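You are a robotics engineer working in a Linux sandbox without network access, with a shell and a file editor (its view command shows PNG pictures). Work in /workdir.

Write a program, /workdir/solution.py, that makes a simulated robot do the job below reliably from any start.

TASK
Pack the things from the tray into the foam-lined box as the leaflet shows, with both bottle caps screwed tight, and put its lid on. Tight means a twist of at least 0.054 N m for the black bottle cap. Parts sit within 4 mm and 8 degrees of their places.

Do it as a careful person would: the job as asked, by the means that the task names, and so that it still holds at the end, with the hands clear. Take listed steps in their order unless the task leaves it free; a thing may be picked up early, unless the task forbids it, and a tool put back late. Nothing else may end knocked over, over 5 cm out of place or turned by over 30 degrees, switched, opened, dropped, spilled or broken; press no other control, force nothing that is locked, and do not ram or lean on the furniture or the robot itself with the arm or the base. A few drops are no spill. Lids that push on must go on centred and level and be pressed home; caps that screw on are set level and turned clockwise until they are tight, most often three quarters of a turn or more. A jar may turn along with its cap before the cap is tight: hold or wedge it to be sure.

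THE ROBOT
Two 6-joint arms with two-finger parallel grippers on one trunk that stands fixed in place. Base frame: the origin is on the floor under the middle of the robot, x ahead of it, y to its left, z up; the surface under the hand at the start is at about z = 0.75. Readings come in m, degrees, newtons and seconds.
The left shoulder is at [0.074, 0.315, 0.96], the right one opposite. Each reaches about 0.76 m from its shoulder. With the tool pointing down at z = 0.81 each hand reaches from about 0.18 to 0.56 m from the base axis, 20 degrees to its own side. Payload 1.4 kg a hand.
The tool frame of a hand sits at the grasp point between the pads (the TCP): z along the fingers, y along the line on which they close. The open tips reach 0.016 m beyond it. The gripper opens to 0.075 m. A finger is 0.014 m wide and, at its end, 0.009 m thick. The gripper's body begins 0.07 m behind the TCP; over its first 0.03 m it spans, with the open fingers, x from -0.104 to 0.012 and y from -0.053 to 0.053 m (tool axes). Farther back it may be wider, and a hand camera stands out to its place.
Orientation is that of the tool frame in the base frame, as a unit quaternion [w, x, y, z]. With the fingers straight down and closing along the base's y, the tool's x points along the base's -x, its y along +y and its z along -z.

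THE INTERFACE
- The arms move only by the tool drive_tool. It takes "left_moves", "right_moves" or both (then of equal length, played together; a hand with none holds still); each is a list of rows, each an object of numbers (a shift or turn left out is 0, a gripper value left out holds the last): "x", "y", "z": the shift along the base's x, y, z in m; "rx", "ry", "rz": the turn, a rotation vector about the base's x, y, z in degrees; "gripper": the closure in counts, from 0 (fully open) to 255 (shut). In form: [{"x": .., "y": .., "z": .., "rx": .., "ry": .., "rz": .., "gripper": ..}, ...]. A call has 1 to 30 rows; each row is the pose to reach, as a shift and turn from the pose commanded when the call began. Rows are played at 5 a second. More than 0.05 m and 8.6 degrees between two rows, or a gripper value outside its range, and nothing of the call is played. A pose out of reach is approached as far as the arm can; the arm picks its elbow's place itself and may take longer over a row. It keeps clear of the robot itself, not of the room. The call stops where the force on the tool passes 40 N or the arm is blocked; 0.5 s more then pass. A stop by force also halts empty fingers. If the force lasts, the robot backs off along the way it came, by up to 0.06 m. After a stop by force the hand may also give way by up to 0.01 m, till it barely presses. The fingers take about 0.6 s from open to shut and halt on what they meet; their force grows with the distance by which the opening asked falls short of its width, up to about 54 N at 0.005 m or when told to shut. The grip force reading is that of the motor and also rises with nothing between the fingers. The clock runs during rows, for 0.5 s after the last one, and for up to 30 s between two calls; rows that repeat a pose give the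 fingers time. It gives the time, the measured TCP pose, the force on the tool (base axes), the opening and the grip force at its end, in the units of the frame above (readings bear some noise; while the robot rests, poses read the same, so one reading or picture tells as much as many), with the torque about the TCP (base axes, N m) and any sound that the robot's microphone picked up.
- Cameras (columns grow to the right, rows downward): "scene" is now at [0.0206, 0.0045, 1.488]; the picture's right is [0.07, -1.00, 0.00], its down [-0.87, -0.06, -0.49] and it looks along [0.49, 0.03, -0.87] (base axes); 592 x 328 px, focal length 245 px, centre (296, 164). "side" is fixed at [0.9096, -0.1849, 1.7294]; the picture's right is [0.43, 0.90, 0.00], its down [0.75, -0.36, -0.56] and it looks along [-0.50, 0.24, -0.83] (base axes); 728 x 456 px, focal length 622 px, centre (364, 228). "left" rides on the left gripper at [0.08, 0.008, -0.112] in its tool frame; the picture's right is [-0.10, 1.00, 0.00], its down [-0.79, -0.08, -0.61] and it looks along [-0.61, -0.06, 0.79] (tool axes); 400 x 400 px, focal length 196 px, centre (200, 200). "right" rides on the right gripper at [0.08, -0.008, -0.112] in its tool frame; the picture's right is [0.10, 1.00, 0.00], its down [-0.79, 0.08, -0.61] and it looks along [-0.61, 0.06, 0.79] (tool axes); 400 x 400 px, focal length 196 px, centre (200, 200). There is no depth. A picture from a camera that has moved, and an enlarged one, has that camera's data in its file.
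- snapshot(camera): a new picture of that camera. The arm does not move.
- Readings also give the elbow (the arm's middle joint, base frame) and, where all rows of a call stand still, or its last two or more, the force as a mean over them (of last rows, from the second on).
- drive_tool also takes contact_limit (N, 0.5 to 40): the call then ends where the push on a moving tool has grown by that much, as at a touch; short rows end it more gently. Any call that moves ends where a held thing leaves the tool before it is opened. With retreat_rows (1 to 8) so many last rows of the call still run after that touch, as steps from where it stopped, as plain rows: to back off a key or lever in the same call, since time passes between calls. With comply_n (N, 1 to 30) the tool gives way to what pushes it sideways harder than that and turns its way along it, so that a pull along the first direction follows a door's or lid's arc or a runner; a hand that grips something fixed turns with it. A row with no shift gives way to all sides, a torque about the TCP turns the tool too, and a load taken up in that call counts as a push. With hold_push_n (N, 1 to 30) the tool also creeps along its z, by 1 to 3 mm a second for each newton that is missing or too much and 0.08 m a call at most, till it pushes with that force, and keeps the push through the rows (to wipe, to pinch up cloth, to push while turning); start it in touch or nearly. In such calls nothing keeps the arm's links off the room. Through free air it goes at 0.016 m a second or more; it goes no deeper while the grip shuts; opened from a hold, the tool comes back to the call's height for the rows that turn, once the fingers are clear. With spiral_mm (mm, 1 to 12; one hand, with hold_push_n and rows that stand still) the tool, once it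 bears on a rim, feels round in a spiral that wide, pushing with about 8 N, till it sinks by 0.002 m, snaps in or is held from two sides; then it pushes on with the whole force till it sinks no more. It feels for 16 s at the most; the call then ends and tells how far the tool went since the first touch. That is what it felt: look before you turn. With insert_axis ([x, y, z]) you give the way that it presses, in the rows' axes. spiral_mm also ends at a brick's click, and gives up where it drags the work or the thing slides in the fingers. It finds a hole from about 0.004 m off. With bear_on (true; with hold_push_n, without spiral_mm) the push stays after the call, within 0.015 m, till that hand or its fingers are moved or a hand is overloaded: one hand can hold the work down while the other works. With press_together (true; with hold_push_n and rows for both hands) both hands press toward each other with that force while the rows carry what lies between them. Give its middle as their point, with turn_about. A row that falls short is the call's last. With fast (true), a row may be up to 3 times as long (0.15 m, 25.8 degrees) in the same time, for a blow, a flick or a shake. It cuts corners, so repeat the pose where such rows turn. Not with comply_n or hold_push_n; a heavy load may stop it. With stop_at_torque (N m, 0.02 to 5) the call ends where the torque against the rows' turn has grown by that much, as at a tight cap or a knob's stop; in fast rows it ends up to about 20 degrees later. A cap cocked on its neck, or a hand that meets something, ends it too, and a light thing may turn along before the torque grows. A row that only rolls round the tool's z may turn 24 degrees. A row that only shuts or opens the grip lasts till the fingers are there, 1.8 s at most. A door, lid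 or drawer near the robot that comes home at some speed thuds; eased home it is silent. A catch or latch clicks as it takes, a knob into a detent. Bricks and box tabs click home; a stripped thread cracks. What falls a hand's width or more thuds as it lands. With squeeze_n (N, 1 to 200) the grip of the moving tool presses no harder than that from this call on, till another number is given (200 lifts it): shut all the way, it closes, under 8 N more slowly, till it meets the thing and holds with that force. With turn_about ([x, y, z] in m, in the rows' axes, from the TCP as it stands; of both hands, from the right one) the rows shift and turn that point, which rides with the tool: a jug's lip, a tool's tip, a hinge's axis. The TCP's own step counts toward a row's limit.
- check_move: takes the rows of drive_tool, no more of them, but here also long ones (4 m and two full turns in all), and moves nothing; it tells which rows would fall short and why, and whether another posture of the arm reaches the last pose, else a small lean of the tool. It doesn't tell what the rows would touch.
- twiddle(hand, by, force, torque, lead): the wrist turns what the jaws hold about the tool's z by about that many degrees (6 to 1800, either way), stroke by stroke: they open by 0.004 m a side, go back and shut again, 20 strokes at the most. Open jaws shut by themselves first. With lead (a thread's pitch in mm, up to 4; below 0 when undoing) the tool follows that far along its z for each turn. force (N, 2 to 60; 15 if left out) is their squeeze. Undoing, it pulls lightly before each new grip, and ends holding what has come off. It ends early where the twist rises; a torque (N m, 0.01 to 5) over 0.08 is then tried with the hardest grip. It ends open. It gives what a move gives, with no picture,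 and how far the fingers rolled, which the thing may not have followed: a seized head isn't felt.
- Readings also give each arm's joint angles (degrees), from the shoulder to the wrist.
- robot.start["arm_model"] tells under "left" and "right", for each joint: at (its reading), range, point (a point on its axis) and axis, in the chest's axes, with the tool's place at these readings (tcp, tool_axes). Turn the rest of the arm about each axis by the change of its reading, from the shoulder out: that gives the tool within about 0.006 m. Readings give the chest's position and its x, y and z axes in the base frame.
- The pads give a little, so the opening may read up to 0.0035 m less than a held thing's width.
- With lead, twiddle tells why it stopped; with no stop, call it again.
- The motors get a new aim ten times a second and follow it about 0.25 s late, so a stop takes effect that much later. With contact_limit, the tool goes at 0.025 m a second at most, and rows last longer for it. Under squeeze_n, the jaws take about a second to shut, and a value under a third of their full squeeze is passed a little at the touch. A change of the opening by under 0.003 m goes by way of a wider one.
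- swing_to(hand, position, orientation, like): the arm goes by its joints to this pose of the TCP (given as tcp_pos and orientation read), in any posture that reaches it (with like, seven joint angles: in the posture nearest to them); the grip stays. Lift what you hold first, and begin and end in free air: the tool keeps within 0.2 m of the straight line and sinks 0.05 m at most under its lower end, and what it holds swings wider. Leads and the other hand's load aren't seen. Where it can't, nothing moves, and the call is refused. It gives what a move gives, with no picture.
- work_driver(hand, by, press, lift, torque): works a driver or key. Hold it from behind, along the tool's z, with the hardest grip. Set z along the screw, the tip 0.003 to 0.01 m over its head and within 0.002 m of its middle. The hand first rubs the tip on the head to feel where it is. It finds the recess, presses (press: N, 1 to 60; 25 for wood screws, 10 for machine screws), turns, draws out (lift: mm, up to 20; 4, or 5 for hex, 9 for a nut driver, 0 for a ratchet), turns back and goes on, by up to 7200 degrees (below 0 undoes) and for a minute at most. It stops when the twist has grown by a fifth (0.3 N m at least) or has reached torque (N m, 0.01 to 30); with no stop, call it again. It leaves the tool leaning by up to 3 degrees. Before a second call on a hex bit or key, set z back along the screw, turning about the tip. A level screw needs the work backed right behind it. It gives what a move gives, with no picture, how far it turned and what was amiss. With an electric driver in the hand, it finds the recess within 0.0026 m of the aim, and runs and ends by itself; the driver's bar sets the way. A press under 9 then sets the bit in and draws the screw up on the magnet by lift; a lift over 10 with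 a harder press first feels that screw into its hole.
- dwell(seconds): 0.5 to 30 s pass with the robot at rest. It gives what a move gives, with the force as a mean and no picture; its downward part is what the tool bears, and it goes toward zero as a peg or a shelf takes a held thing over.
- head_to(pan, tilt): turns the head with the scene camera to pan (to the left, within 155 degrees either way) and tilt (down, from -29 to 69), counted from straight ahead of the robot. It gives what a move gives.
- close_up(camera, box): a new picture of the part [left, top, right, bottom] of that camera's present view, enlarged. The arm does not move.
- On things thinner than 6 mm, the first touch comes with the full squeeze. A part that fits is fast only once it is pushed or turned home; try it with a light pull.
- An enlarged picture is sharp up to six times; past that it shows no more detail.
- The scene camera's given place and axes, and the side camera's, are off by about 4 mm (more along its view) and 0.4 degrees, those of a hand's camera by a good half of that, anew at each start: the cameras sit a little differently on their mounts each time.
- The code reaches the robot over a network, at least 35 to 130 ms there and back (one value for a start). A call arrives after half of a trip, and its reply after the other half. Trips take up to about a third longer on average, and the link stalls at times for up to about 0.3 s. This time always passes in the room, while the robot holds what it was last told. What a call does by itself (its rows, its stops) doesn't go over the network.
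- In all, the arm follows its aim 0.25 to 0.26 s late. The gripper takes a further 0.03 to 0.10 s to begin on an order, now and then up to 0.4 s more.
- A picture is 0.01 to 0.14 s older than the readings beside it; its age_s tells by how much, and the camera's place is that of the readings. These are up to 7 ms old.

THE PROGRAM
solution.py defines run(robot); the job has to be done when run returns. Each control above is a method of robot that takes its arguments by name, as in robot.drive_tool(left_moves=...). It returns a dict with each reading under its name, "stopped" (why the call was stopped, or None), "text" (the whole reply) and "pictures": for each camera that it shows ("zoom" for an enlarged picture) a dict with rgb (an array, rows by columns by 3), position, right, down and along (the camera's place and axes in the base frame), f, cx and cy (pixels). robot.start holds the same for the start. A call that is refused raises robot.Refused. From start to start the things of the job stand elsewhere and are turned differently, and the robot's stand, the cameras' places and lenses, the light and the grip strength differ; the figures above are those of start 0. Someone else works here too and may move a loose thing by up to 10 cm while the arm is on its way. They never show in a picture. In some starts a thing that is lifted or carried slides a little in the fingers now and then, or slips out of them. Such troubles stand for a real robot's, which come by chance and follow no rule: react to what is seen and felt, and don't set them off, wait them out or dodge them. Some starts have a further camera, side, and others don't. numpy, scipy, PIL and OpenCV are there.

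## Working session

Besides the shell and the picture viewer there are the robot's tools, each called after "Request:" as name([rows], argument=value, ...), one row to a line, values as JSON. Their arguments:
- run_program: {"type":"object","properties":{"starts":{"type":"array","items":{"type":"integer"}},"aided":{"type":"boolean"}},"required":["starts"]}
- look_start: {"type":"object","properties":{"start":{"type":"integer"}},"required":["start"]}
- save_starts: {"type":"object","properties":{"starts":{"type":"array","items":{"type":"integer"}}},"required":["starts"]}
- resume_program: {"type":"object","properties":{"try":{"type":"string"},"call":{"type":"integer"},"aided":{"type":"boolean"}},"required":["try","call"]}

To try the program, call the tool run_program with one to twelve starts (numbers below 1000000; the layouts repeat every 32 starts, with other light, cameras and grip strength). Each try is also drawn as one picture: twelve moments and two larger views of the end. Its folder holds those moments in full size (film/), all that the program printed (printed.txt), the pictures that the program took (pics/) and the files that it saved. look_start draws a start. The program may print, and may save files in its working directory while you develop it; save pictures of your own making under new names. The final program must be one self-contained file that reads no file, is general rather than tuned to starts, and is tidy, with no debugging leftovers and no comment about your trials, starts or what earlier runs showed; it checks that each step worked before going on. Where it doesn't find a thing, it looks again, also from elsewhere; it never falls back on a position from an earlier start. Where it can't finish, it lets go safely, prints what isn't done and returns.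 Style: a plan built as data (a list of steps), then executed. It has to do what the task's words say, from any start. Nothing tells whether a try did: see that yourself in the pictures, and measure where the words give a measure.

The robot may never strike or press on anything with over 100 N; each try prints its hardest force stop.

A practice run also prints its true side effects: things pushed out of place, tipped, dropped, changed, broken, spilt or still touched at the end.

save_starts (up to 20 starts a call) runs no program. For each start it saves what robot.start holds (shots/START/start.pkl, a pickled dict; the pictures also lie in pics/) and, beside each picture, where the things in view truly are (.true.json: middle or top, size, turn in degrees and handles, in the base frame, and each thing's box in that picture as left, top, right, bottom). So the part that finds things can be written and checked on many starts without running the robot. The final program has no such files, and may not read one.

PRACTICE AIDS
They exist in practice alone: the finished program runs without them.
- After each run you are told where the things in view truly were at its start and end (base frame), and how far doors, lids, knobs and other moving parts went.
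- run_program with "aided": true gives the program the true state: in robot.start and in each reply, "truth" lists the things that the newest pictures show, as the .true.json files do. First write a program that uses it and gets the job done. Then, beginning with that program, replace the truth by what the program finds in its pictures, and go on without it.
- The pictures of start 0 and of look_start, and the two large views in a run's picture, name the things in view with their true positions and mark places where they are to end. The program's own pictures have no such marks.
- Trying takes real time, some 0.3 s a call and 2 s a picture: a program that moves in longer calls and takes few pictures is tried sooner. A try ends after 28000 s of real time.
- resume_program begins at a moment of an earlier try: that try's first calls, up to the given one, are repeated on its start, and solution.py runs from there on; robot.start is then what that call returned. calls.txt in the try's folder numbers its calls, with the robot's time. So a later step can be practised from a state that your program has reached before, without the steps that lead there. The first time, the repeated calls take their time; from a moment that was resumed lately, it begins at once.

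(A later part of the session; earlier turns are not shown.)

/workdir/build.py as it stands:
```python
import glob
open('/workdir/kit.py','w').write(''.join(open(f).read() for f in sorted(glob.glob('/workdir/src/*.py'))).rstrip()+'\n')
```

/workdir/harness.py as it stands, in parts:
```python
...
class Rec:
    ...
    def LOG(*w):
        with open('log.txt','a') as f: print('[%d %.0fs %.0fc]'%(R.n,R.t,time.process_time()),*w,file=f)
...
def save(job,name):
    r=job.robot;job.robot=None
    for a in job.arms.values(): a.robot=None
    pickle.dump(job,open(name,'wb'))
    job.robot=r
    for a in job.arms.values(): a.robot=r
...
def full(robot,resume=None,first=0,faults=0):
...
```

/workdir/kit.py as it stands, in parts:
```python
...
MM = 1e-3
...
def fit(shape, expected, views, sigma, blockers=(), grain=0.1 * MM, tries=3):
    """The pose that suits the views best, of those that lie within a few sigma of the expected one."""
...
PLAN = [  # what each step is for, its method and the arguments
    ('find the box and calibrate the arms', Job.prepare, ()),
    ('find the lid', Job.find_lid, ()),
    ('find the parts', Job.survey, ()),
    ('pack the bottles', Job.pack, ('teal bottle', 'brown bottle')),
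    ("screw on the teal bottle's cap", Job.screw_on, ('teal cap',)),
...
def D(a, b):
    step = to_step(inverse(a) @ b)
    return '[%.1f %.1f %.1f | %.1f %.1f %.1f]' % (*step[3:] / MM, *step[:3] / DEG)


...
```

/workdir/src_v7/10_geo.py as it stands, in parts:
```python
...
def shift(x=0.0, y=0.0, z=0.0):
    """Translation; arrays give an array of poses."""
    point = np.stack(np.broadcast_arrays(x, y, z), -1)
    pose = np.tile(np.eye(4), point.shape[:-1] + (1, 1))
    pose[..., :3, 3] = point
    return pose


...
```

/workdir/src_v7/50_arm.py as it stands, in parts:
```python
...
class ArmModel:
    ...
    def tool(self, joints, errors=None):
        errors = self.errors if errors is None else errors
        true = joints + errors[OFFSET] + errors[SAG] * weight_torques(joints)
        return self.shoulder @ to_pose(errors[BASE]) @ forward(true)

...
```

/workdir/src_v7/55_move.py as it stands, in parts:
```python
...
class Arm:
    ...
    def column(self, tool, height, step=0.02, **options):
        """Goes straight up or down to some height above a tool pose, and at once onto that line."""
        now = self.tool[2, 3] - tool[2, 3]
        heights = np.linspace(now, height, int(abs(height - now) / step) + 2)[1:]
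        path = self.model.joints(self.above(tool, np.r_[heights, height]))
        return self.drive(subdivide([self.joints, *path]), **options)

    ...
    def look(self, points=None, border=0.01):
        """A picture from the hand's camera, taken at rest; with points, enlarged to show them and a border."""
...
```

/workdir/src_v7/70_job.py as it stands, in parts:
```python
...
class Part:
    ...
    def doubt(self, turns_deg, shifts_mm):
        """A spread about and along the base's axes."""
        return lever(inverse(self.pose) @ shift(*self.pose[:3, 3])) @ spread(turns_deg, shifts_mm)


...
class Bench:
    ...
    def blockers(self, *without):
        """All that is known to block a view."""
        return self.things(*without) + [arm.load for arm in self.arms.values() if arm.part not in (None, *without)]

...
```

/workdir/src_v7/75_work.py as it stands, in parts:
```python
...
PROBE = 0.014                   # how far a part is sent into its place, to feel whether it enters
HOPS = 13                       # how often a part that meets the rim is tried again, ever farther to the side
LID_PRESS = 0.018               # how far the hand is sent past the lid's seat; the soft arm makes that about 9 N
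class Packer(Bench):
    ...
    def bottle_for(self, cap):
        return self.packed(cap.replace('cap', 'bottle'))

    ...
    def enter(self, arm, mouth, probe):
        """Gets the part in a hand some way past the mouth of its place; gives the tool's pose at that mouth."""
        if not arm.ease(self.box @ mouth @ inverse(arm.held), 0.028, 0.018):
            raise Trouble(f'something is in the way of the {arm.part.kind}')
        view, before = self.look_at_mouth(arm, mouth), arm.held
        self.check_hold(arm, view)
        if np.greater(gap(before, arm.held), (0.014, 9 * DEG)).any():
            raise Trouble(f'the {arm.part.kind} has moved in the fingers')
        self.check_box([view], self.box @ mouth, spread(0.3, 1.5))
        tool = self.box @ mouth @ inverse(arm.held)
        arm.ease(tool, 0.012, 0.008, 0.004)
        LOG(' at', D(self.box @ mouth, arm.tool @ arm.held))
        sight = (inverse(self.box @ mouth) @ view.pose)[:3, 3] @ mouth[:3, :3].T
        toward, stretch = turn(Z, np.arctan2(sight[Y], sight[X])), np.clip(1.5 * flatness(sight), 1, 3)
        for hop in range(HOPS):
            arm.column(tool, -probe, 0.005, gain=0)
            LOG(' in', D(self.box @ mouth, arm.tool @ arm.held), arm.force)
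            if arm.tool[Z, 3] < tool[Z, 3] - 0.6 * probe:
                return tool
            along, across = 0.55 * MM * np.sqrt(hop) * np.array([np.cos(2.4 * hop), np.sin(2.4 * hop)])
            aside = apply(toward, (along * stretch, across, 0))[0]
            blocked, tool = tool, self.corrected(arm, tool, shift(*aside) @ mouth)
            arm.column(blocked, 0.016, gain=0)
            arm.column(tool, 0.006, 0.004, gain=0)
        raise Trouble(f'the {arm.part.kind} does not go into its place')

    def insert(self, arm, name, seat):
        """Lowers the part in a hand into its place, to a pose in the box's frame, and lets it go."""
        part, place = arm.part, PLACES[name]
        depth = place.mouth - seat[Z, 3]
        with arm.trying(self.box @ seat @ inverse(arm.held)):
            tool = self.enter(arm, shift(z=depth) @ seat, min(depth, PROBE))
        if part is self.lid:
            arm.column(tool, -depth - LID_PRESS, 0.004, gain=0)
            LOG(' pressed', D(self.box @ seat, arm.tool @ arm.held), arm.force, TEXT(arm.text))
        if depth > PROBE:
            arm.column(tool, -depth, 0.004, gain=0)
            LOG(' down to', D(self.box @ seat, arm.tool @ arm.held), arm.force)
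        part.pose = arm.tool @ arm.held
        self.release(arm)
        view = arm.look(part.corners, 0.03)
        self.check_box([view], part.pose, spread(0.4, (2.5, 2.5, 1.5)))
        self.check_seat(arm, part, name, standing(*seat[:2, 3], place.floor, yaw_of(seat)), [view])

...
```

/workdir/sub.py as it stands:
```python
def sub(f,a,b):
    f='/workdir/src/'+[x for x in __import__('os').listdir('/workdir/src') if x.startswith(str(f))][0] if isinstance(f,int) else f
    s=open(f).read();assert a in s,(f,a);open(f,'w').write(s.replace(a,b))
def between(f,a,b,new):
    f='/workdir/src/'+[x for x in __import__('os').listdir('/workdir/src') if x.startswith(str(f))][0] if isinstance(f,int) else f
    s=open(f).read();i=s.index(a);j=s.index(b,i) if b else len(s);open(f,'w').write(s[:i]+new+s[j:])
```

```bash
cd /workdir && python -c "
from PIL import Image
ims=[Image.open(f'runs/038_start219/e{n}.png').resize((480,480)) for n in range(4)]
o=Image.new('RGB',(960,960))
for i,m in enumerate(ims): o.paste(m,(i%2*480,i//2*480))
o.save('v/a.png')"; awk -F'[][ ]' '$2>=246 && $2<=397' runs/037_start219/log.txt | cut -c1-200 | head -70
```

```text
[246 460s 80c]  at [0.0 -0.1 4.7 | -0.1 -0.1 -0.0]
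[247 461s 80c]  in [0.5 0.7 -8.0 | 0.3 -0.2 -0.1] [ 2.4 -1.8 -0.1]
[251 465s 80c]  box 0.91 308 [0.0 1.7 -0.6 | 0.3 -0.2 -0.0]
[251 465s 81c]  seated brown bottle 0.78 0.63 110 [-0.0 0.3 -1.3 | -0.3 -0.3 -0.5] [0.4 -0.1 6.8 | 1.1 6.7 0.1]
[251 465s 81c] saved 4
[251 465s 81c] == screw on the teal bottle's cap 1
[251 465s 93c] cap teal cap right final cost 4.6 slant 0 tilt -0 [ 0.   0.  26.6] [-0.5   -0.866  0.   ]
[256 492s 93c]  sight 0.87 56 [-0.6 1.5 0.1 | 0.0 -0.0 -0.1]
[257 492s 93c]  around box 0.97 214
[259 494s 93c]  sight 0.11 69 [-0.3 -1.7 -0.1 | 0.0 -0.0 0.0]
[259 494s 93c] TROUBLE screw on the teal bottle's cap Lost('the cap is not where it was') sight:1726<reach_round:1957<pick:1966<pack:1887<screw_on:2194
[259 494s 93c] == screw on the teal bottle's cap 2
[268 513s 96c] spot 0.93 1344 [ 0.42  -0.119  0.75 ] -80.67610989028796
[268 513s 96c] follow [-0.2 1.5 -0.1 | 0.3 0.0 0.1]
[275 533s 98c] spot 0.93 661 [ 0.422 -0.428  0.749] -93.7512847598488
[303 601s 101c] tray 0.82 674 [-1.7 -1.3 -1.5 | -0.0 0.1 0.3]
[303 601s 110c] seek cap True 0.55 [0.518 0.333 0.754] 1.0
[303 601s 122c] seek cap False 0.64 [0.425 0.084 0.765] 0.0
[310 638s 122c] confirm cap [(0.22, 75), (0.28, 56), (0.25, 42)] [0.425 0.081 0.765]
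[310 638s 133c] seek cap False 0.61 [0.437 0.08  0.764] -0.0
[317 666s 134c] confirm cap [(0.21, 70), (0.18, 52), (0.22, 55)] [0.435 0.076 0.764]
[338 716s 138c] seek cap True 0.9 [0.424 0.09  0.754] 1.0
[338 716s 175c] thread None left rest cost 4.0 slant 0 tilt 0 [ 0.  0. 36.] [0. 1. 0.]
[340 751s 175c]  sight 0.85 73 [-0.3 -0.0 -0.5 | -0.0 -0.0 1.1]
[341 751s 175c]  around box 0.95 57
[344 753s 175c]  sight 0.82 84 [0.1 -0.5 0.1 | -0.0 -0.1 0.6]
[345 755s 175c]  down [0.9 0.2 1.0 | 0.2 -0.0 0.3] [ 2.  -2.1 -0.3]
[348 756s 176c]  last sight 0.79 84 [0.6 0.7 0.0 | 0.0 0.0 0.0]
[349 758s 176c]  grip 0.019 0.02 [-0.1 -0.3 0.2 | -0.0 0.0 0.0] [ 0.4 -1.   0.4]
[352 761s 176c]  hold 0.79 0.75 59 [0.6 0.1 -0.0 | -0.3 -0.4 -0.1] [0.6 0.0 -0.0 | -0.0 -0.4 -0.0] 1
[352 761s 176c]  opening 0.019
[354 764s 176c]  hold 0.9 0.92 72 [0.7 0.0 -0.2 | -0.3 -0.4 0.0] [1.1 0.1 -0.9 | -0.0 -0.3 0.0] 1
[355 764s 176c]  around box 0.93 202
[359 771s 177c]  set down [0.1 -0.4 -1.2 | -0.0 0.1 -0.1] [-0.1 -0.2  3.7]
[363 775s 177c]  sight 0.78 84 [-1.3 0.1 -0.2 | -0.0 -0.1 -0.5]
[363 775s 205c] cap teal cap left rest cost 7.0 slant 15 tilt 0 [-4.375  1.172 26.004] [0.259 0.966 0.   ]
[365 806s 205c]  sight 0.74 60 [-0.7 -0.3 0.2 | -0.0 0.0 -0.1]
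[366 806s 205c]  around box 0.92 414
[368 808s 205c]  sight 0.67 62 [0.0 -0.2 0.0 | -0.0 -0.0 -0.0]
[369 809s 205c]  down [0.6 -0.5 -0.4 | -0.0 -0.2 -0.1] [-0.3  0.2  1.1]
[370 809s 205c]  last sight 0.67 62 [0.2 0.1 0.0 | 0.0 0.0 -0.0]
[371 811s 205c]  grip 0.0194 0.020622053116575258 [1.8 0.3 1.9 | -0.1 0.5 0.1] [ 0.  -0.1  0.5]
[374 814s 206c]  hold 0.5 0.58 39 [0.7 0.1 0.4 | -0.0 -0.1 0.0] [1.9 -0.4 -0.7 | -0.3 -2.0 0.0] 1
[374 814s 206c]  opening 0.0194
[376 816s 206c]  hold 0.6 0.7 42 [0.2 0.3 0.0 | 0.1 0.1 0.0] [1.4 -0.3 0.4 | -0.8 -3.3 0.0] 1
[377 816s 206c]  around box 0.93 169
[381 824s 206c]  set down [0.1 0.1 -0.0 | 0.0 -0.1 0.1] [-0.2  0.   4. ]
[385 828s 207c]  sight 0.76 60 [0.2 -0.3 0.3 | -0.0 -0.0 -0.1]
[385 828s 216c] cap teal cap left final cost 4.2 slant 15 tilt 0 [-0.    -4.529 26.004] [ 1. -0.  0.]
[387 841s 216c]  sight 0.77 46 [-0.7 0.2 -0.0 | 0.0 -0.0 -0.2]
[388 841s 216c]  around box 0.0 0
[391 844s 216c]  sight 0.76 52 [0.6 -0.1 0.0 | 0.0 0.0 0.0]
[392 846s 217c]  down [-0.8 0.3 -0.6 | 0.2 0.0 0.1] [-0.9  0.2  0. ]
[393 846s 217c]  last sight 0.78 55 [0.2 0.1 -0.1 | 0.0 -0.0 -0.0]
[394 847s 217c]  grip 0.0198 0.020622053116575258 [-0.7 -0.3 1.8 | -0.1 -0.2 -0.2] [0.3 0.  1.3]
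[397 850s 217c]  hold 0.84 0.82 41 [0.2 -0.1 -0.2 | 0.0 0.1 -0.0] [0.2 -0.2 -0.6 | -0.1 0.2 -0.0] 1
[397 850s 217c]  opening 0.0198
```

View /workdir/v/a.png

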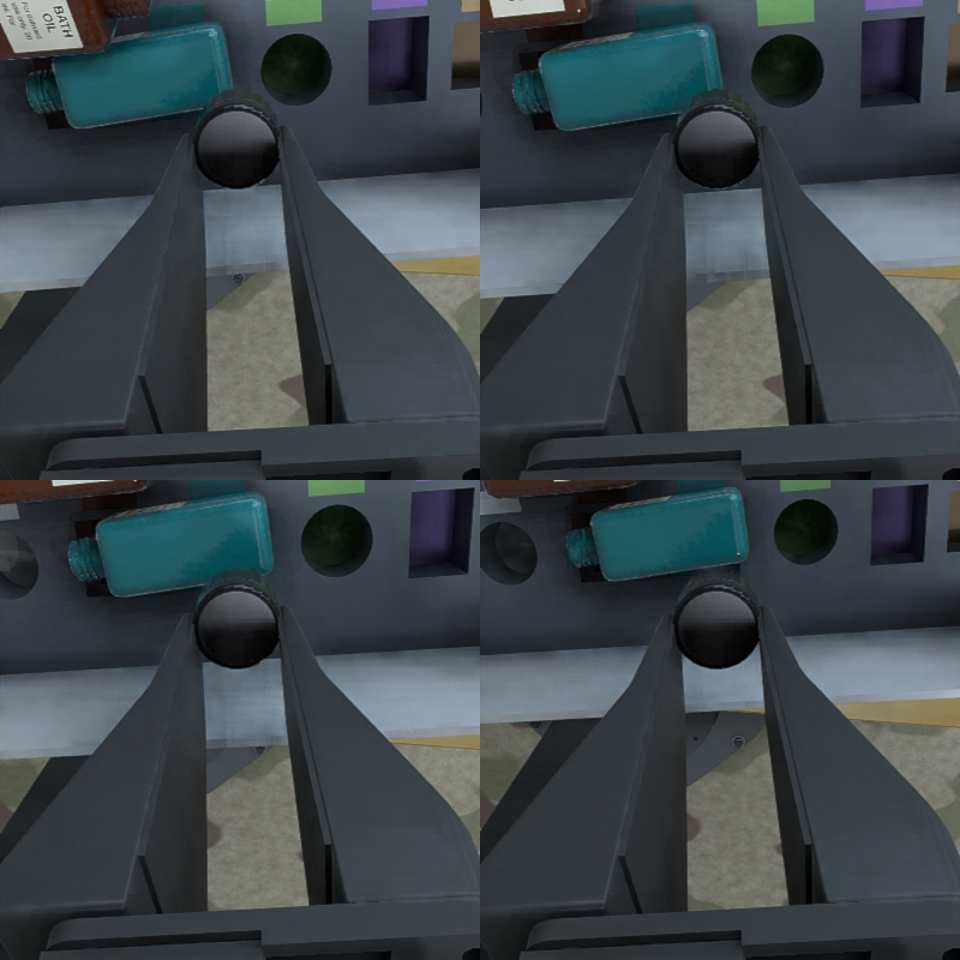

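View /workdir/runs/038_start219/film.png

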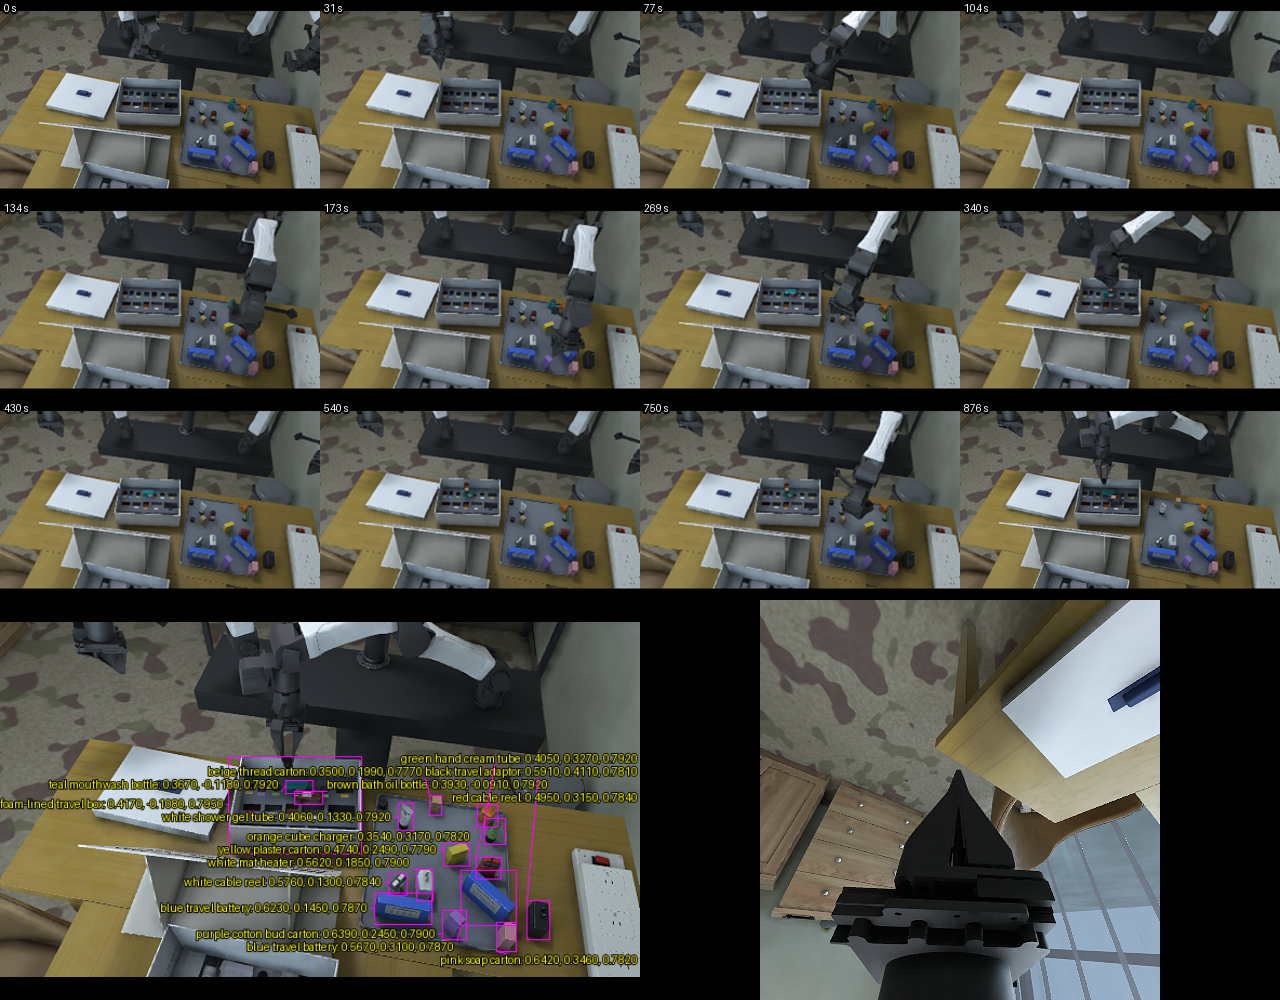

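```bash
cd /workdir && python - <<'EOF'
from sub import *
sub(75,'''        for hop in range(HOPS):
            arm.column(tool, -probe, 0.005, gain=0)
            LOG(' in', D(self.box @ mouth, arm.tool @ arm.held), arm.force)
            if arm.tool[Z, 3] < tool[Z, 3] - 0.6 * probe:
                return tool
''','''        level = tool[Z, 3]
        for hop in range(HOPS):
            if self.sinks(arm, tool, probe):
                return tool
''')
sub(75,'''            arm.column(blocked, 0.016, gain=0)
''','''            tool[Z, 3] = np.clip(tool[Z, 3], level, level + 2.5 * MM)
            arm.column(blocked, 0.016, gain=0)
            if arm.part.kind == 'cap' and self.lifts_bottle(arm):
                arm.column(blocked, -probe, 0.005, gain=0)
                return blocked
''')
sub(75,'''    def insert(self, arm, name, seat):
''','''    def sinks(self, arm, tool, probe):
        """Whether the part in a hand goes in when it is sent past the mouth; if it only rubs, a second push tells."""
        arm.column(tool, -probe, 0.005, gain=0)
        depth = tool[Z, 3] - arm.tool[Z, 3]
        LOG(' in', D(tool @ arm.held, arm.tool @ arm.held), arm.force, 'probe', round(probe / MM))
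        if probe - LAG < depth < 0.6 * probe:
            arm.column(tool, -probe - 0.005, gain=0)
            LOG(' push', D(tool @ arm.held, arm.tool @ arm.held), arm.force)
            return tool[Z, 3] - arm.tool[Z, 3] > max(depth + 2 * MM, 0.6 * probe)
        return depth >= 0.6 * probe

    def lifts_bottle(self, arm):
        """Whether the cap that a hand has raised is caught on the thread, so that the bottle came along."""
        bottle = self.bottle_for(self.errand[0])
        views, sigma = [arm.look(bottle.corners, 0.02)], bottle.doubt(1.5, (1.5, 1.5, 2.5))
        stays, *lifted = (fit(bottle.shape, shift(z=height) @ bottle.pose, views, sigma, self.blockers(bottle))
                          for height in (0, 0.014, 0.021))
        LOG(' lifts', [(round(float(found.support), 2), found.count, D(bottle.pose, found.pose)) for found in (stays, *lifted)])
        return max(found.support for found in lifted) > stays.support + 0.12

    def insert(self, arm, name, seat):
''')
sub(75,'''HOPS = 13 ''','''LAG = 0.009                     # by which the soft arm may fall short of that when the part only rubs
HOPS = 13 ''')
EOF
python build.py && cat > solution.py <<'EOF'
import sys; sys.path.insert(0,'/workdir')
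from harness import *
def run(robot):
    sinks=kit.Packer.sinks;n={}
    def forced(job,arm,tool,probe):
        ok=sinks(job,arm,tool,probe)
        if ok and arm.part.kind=='cap':
            n[job.errand[0]]=n.get(job.errand[0],0)+1
            if n[job.errand[0]]<=3: kit.LOG(' FORCED');return False
        return ok
    kit.Packer.sinks=forced
    kit.PLAN=kit.PLAN[:6]
    full(robot)
EOF
```

```text
(no output)
```

Request:
run_program(starts=[219,157,148])

```text
start 219: the program ran to its end; ended at 1006 s after 531 calls; force stops 0; side effects: none; picture: runs/039_start219/film.png
truly, at the start (base frame, m): foam-lined travel box middle [0.416, -0.107, 0.795], turned -82.0 degrees; brown bath oil bottle middle [0.431, 0.182, 0.785], turned -90.0 degrees; teal mouthwash bottle middle [0.351, 0.263, 0.785], turned -28.0 degrees; blue travel battery middle [0.567, 0.31, 0.787], turned -130.0 degrees; blue travel battery middle [0.623, 0.145, 0.787], turned -90.0 degrees; pink soap carton middle [0.642, 0.346, 0.782], turned -3.0 degrees; black travel adaptor middle [0.591, 0.411, 0.781], turned -3.0 degrees; white mat heater middle [0.562, 0.185, 0.79], turned 4.0 degrees; orange cube charger middle [0.354, 0.317, 0.782], turned -126.0 degrees; white cable reel middle [0.576, 0.13, 0.784], turned 147.0 degrees; red cable reel middle [0.495, 0.315, 0.784], turned -90.0 degrees; white shower gel tube middle [0.406, 0.133, 0.792], turned -126.0 degrees; green hand cream tube middle [0.405, 0.327, 0.792], turned -49.0 degrees; yellow plaster carton middle [0.474, 0.249, 0.779], turned 120.0 degrees; purple cotton bud carton middle [0.639, 0.245, 0.79], turned -43.0 degrees; beige thread carton middle [0.458, 0.139, 0.777], turned 142.0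 degrees
truly, at the end (base frame, m): foam-lined travel box middle [0.416, -0.107, 0.795], turned -82.0 degrees; brown bath oil bottle middle [0.359, -0.097, 0.791], turned 100.0 degrees; teal mouthwash bottle middle [0.364, -0.132, 0.791], turned -79.0 degrees; blue travel battery middle [0.567, 0.31, 0.787], turned -130.0 degrees; blue travel battery middle [0.623, 0.145, 0.787], turned -90.0 degrees; pink soap carton middle [0.642, 0.346, 0.782], turned -3.0 degrees; black travel adaptor middle [0.591, 0.411, 0.781], turned -3.0 degrees; white mat heater middle [0.562, 0.185, 0.79], turned 4.0 degrees; orange cube charger middle [0.354, 0.317, 0.782], turned -126.0 degrees; white cable reel middle [0.576, 0.13, 0.784], turned 147.0 degrees; red cable reel middle [0.495, 0.315, 0.784], turned -90.0 degrees; white shower gel tube middle [0.406, 0.133, 0.792], turned -126.0 degrees; green hand cream tube middle [0.405, 0.327, 0.792], turned -49.0 degrees; yellow plaster carton middle [0.474, 0.249, 0.779], turned 120.0 degrees; purple cotton bud carton middle [0.639, 0.245, 0.79], turned -43.0 degrees; beige thread carton middle [0.458, 0.139, 0.777], turned 142.0 degrees
Trouble in "screw on the brown bottle's cap": the cap does not go into its place
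Trouble in "screw on the brown bottle's cap": the cap is not where it was
The box is packed and closed.

start 157: the program ran to its end; ended at 987 s after 639 calls; force stops 0; side effects: none; picture: runs/039_start157/film.png
truly, at the start (base frame, m): foam-lined travel box middle [0.441, -0.084, 0.795], turned 95.0 degrees; brown bath oil bottle middle [0.442, 0.191, 0.785], turned -65.0 degrees; teal mouthwash bottle middle [0.495, 0.183, 0.785], turned 149.0 degrees; blue travel battery middle [0.623, 0.335, 0.787], turned -90.0 degrees; blue travel battery middle [0.692, 0.148, 0.783], turned 96.0 degrees; pink soap carton middle [0.514, 0.365, 0.782], turned -142.0 degrees; black travel adaptor middle [0.621, 0.488, 0.781], turned -159.0 degrees; white mat heater middle [0.559, 0.265, 0.79], turned -90.0 degrees; orange cube charger middle [0.641, 0.136, 0.782], turned -15.0 degrees; white cable reel middle [0.705, 0.242, 0.78], turned -112.0 degrees; red cable reel middle [0.608, 0.242, 0.784], turned -166.0 degrees; white shower gel tube middle [0.543, 0.133, 0.792], turned -11.0 degrees; green hand cream tube middle [0.575, 0.365, 0.792], turned -59.0 degrees; yellow plaster carton middle [0.448, 0.354, 0.779], turned 133.0 degrees; purple cotton bud carton middle [0.473, 0.138, 0.79], turned 73.0 degrees; beige thread carton middle [0.5, 0.24, 0.777], turned 103.0 degrees
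truly, at the end (base frame, m): foam-lined travel box middle [0.441, -0.084, 0.795], turned 95.0 degrees; brown bath oil bottle middle [0.497, -0.098, 0.791], turned -81.0 degrees; teal mouthwash bottle middle [0.494, -0.063, 0.791], turned -84.0 degrees; blue travel battery middle [0.623, 0.335, 0.787], turned -90.0 degrees; blue travel battery middle [0.692, 0.148, 0.783], turned 96.0 degrees; pink soap carton middle [0.514, 0.365, 0.782], turned -142.0 degrees; black travel adaptor middle [0.621, 0.488, 0.781], turned -159.0 degrees; white mat heater middle [0.559, 0.265, 0.79], turned -90.0 degrees; orange cube charger middle [0.641, 0.136, 0.782], turned -15.0 degrees; white cable reel middle [0.705, 0.242, 0.78], turned -112.0 degrees; red cable reel middle [0.608, 0.242, 0.784], turned -166.0 degrees; white shower gel tube middle [0.543, 0.133, 0.792], turned -11.0 degrees; green hand cream tube middle [0.575, 0.365, 0.792], turned -59.0 degrees; yellow plaster carton middle [0.448, 0.354, 0.779], turned 133.0 degrees; purple cotton bud carton middle [0.473, 0.138, 0.79], turned 73.0 degrees; beige thread carton middle [0.5, 0.24, 0.777], turned 103.0 degrees
Trouble in "screw on the brown bottle's cap": the cap does not go into its place
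The box is packed and closed.

start 148: the program ran to its end; ended at 587 s after 319 calls; force stops 0; side effects: none; picture: runs/039_start148/film.png
truly, at the start (base frame, m): foam-lined travel box middle [0.46, -0.008, 0.795], turned -91.0 degrees; brown bath oil bottle middle [0.418, 0.256, 0.785], turned 81.0 degrees; teal mouthwash bottle middle [0.486, 0.437, 0.785], turned 78.0 degrees; blue travel battery middle [0.673, 0.385, 0.787], turned -90.0 degrees; blue travel battery middle [0.673, 0.245, 0.787], turned -90.0 degrees; pink soap carton middle [0.495, 0.363, 0.782], turned 179.0 degrees; black travel adaptor middle [0.6, 0.545, 0.781], turned 105.0 degrees; white mat heater middle [0.766, 0.303, 0.786], turned -64.0 degrees; orange cube charger middle [0.394, 0.441, 0.782], turned 8.0 degrees; white cable reel middle [0.753, 0.175, 0.78], turned -75.0 degrees; red cable reel middle [0.548, 0.364, 0.784], turned -162.0 degrees; white shower gel tube middle [0.494, 0.23, 0.792], turned -2.0 degrees; green hand cream tube middle [0.391, 0.3, 0.792], turned 34.0 degrees; yellow plaster carton middle [0.468, 0.325, 0.779], turned 19.0 degrees; purple cotton bud carton middle [0.542, 0.196, 0.79], turned -26.0 degrees; beige thread carton middle [0.454, 0.2, 0.777], turned 92.0 degrees
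truly, at the end (base frame, m): foam-lined travel box middle [0.46, -0.008, 0.795], turned -91.0 degrees; brown bath oil bottle middle [0.406, 0.01, 0.791], turned 90.0 degrees; teal mouthwash bottle middle [0.405, -0.025, 0.791], turned 92.0 degrees; blue travel battery middle [0.673, 0.385, 0.787], turned -90.0 degrees; blue travel battery middle [0.673, 0.245, 0.787], turned -90.0 degrees; pink soap carton middle [0.495, 0.363, 0.782], turned 179.0 degrees; black travel adaptor middle [0.6, 0.545, 0.781], turned 105.0 degrees; white mat heater middle [0.766, 0.303, 0.786], turned -64.0 degrees; orange cube charger middle [0.394, 0.441, 0.782], turned 8.0 degrees; white cable reel middle [0.753, 0.175, 0.78], turned -75.0 degrees; red cable reel middle [0.548, 0.364, 0.784], turned -162.0 degrees; white shower gel tube middle [0.494, 0.23, 0.792], turned -2.0 degrees; green hand cream tube middle [0.391, 0.3, 0.792], turned 34.0 degrees; yellow plaster carton middle [0.468, 0.325, 0.779], turned 19.0 degrees; purple cotton bud carton middle [0.542, 0.196, 0.79], turned -26.0 degrees; beige thread carton middle [0.454, 0.2, 0.777], turned 92.0 degrees
The box is packed and closed.
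```

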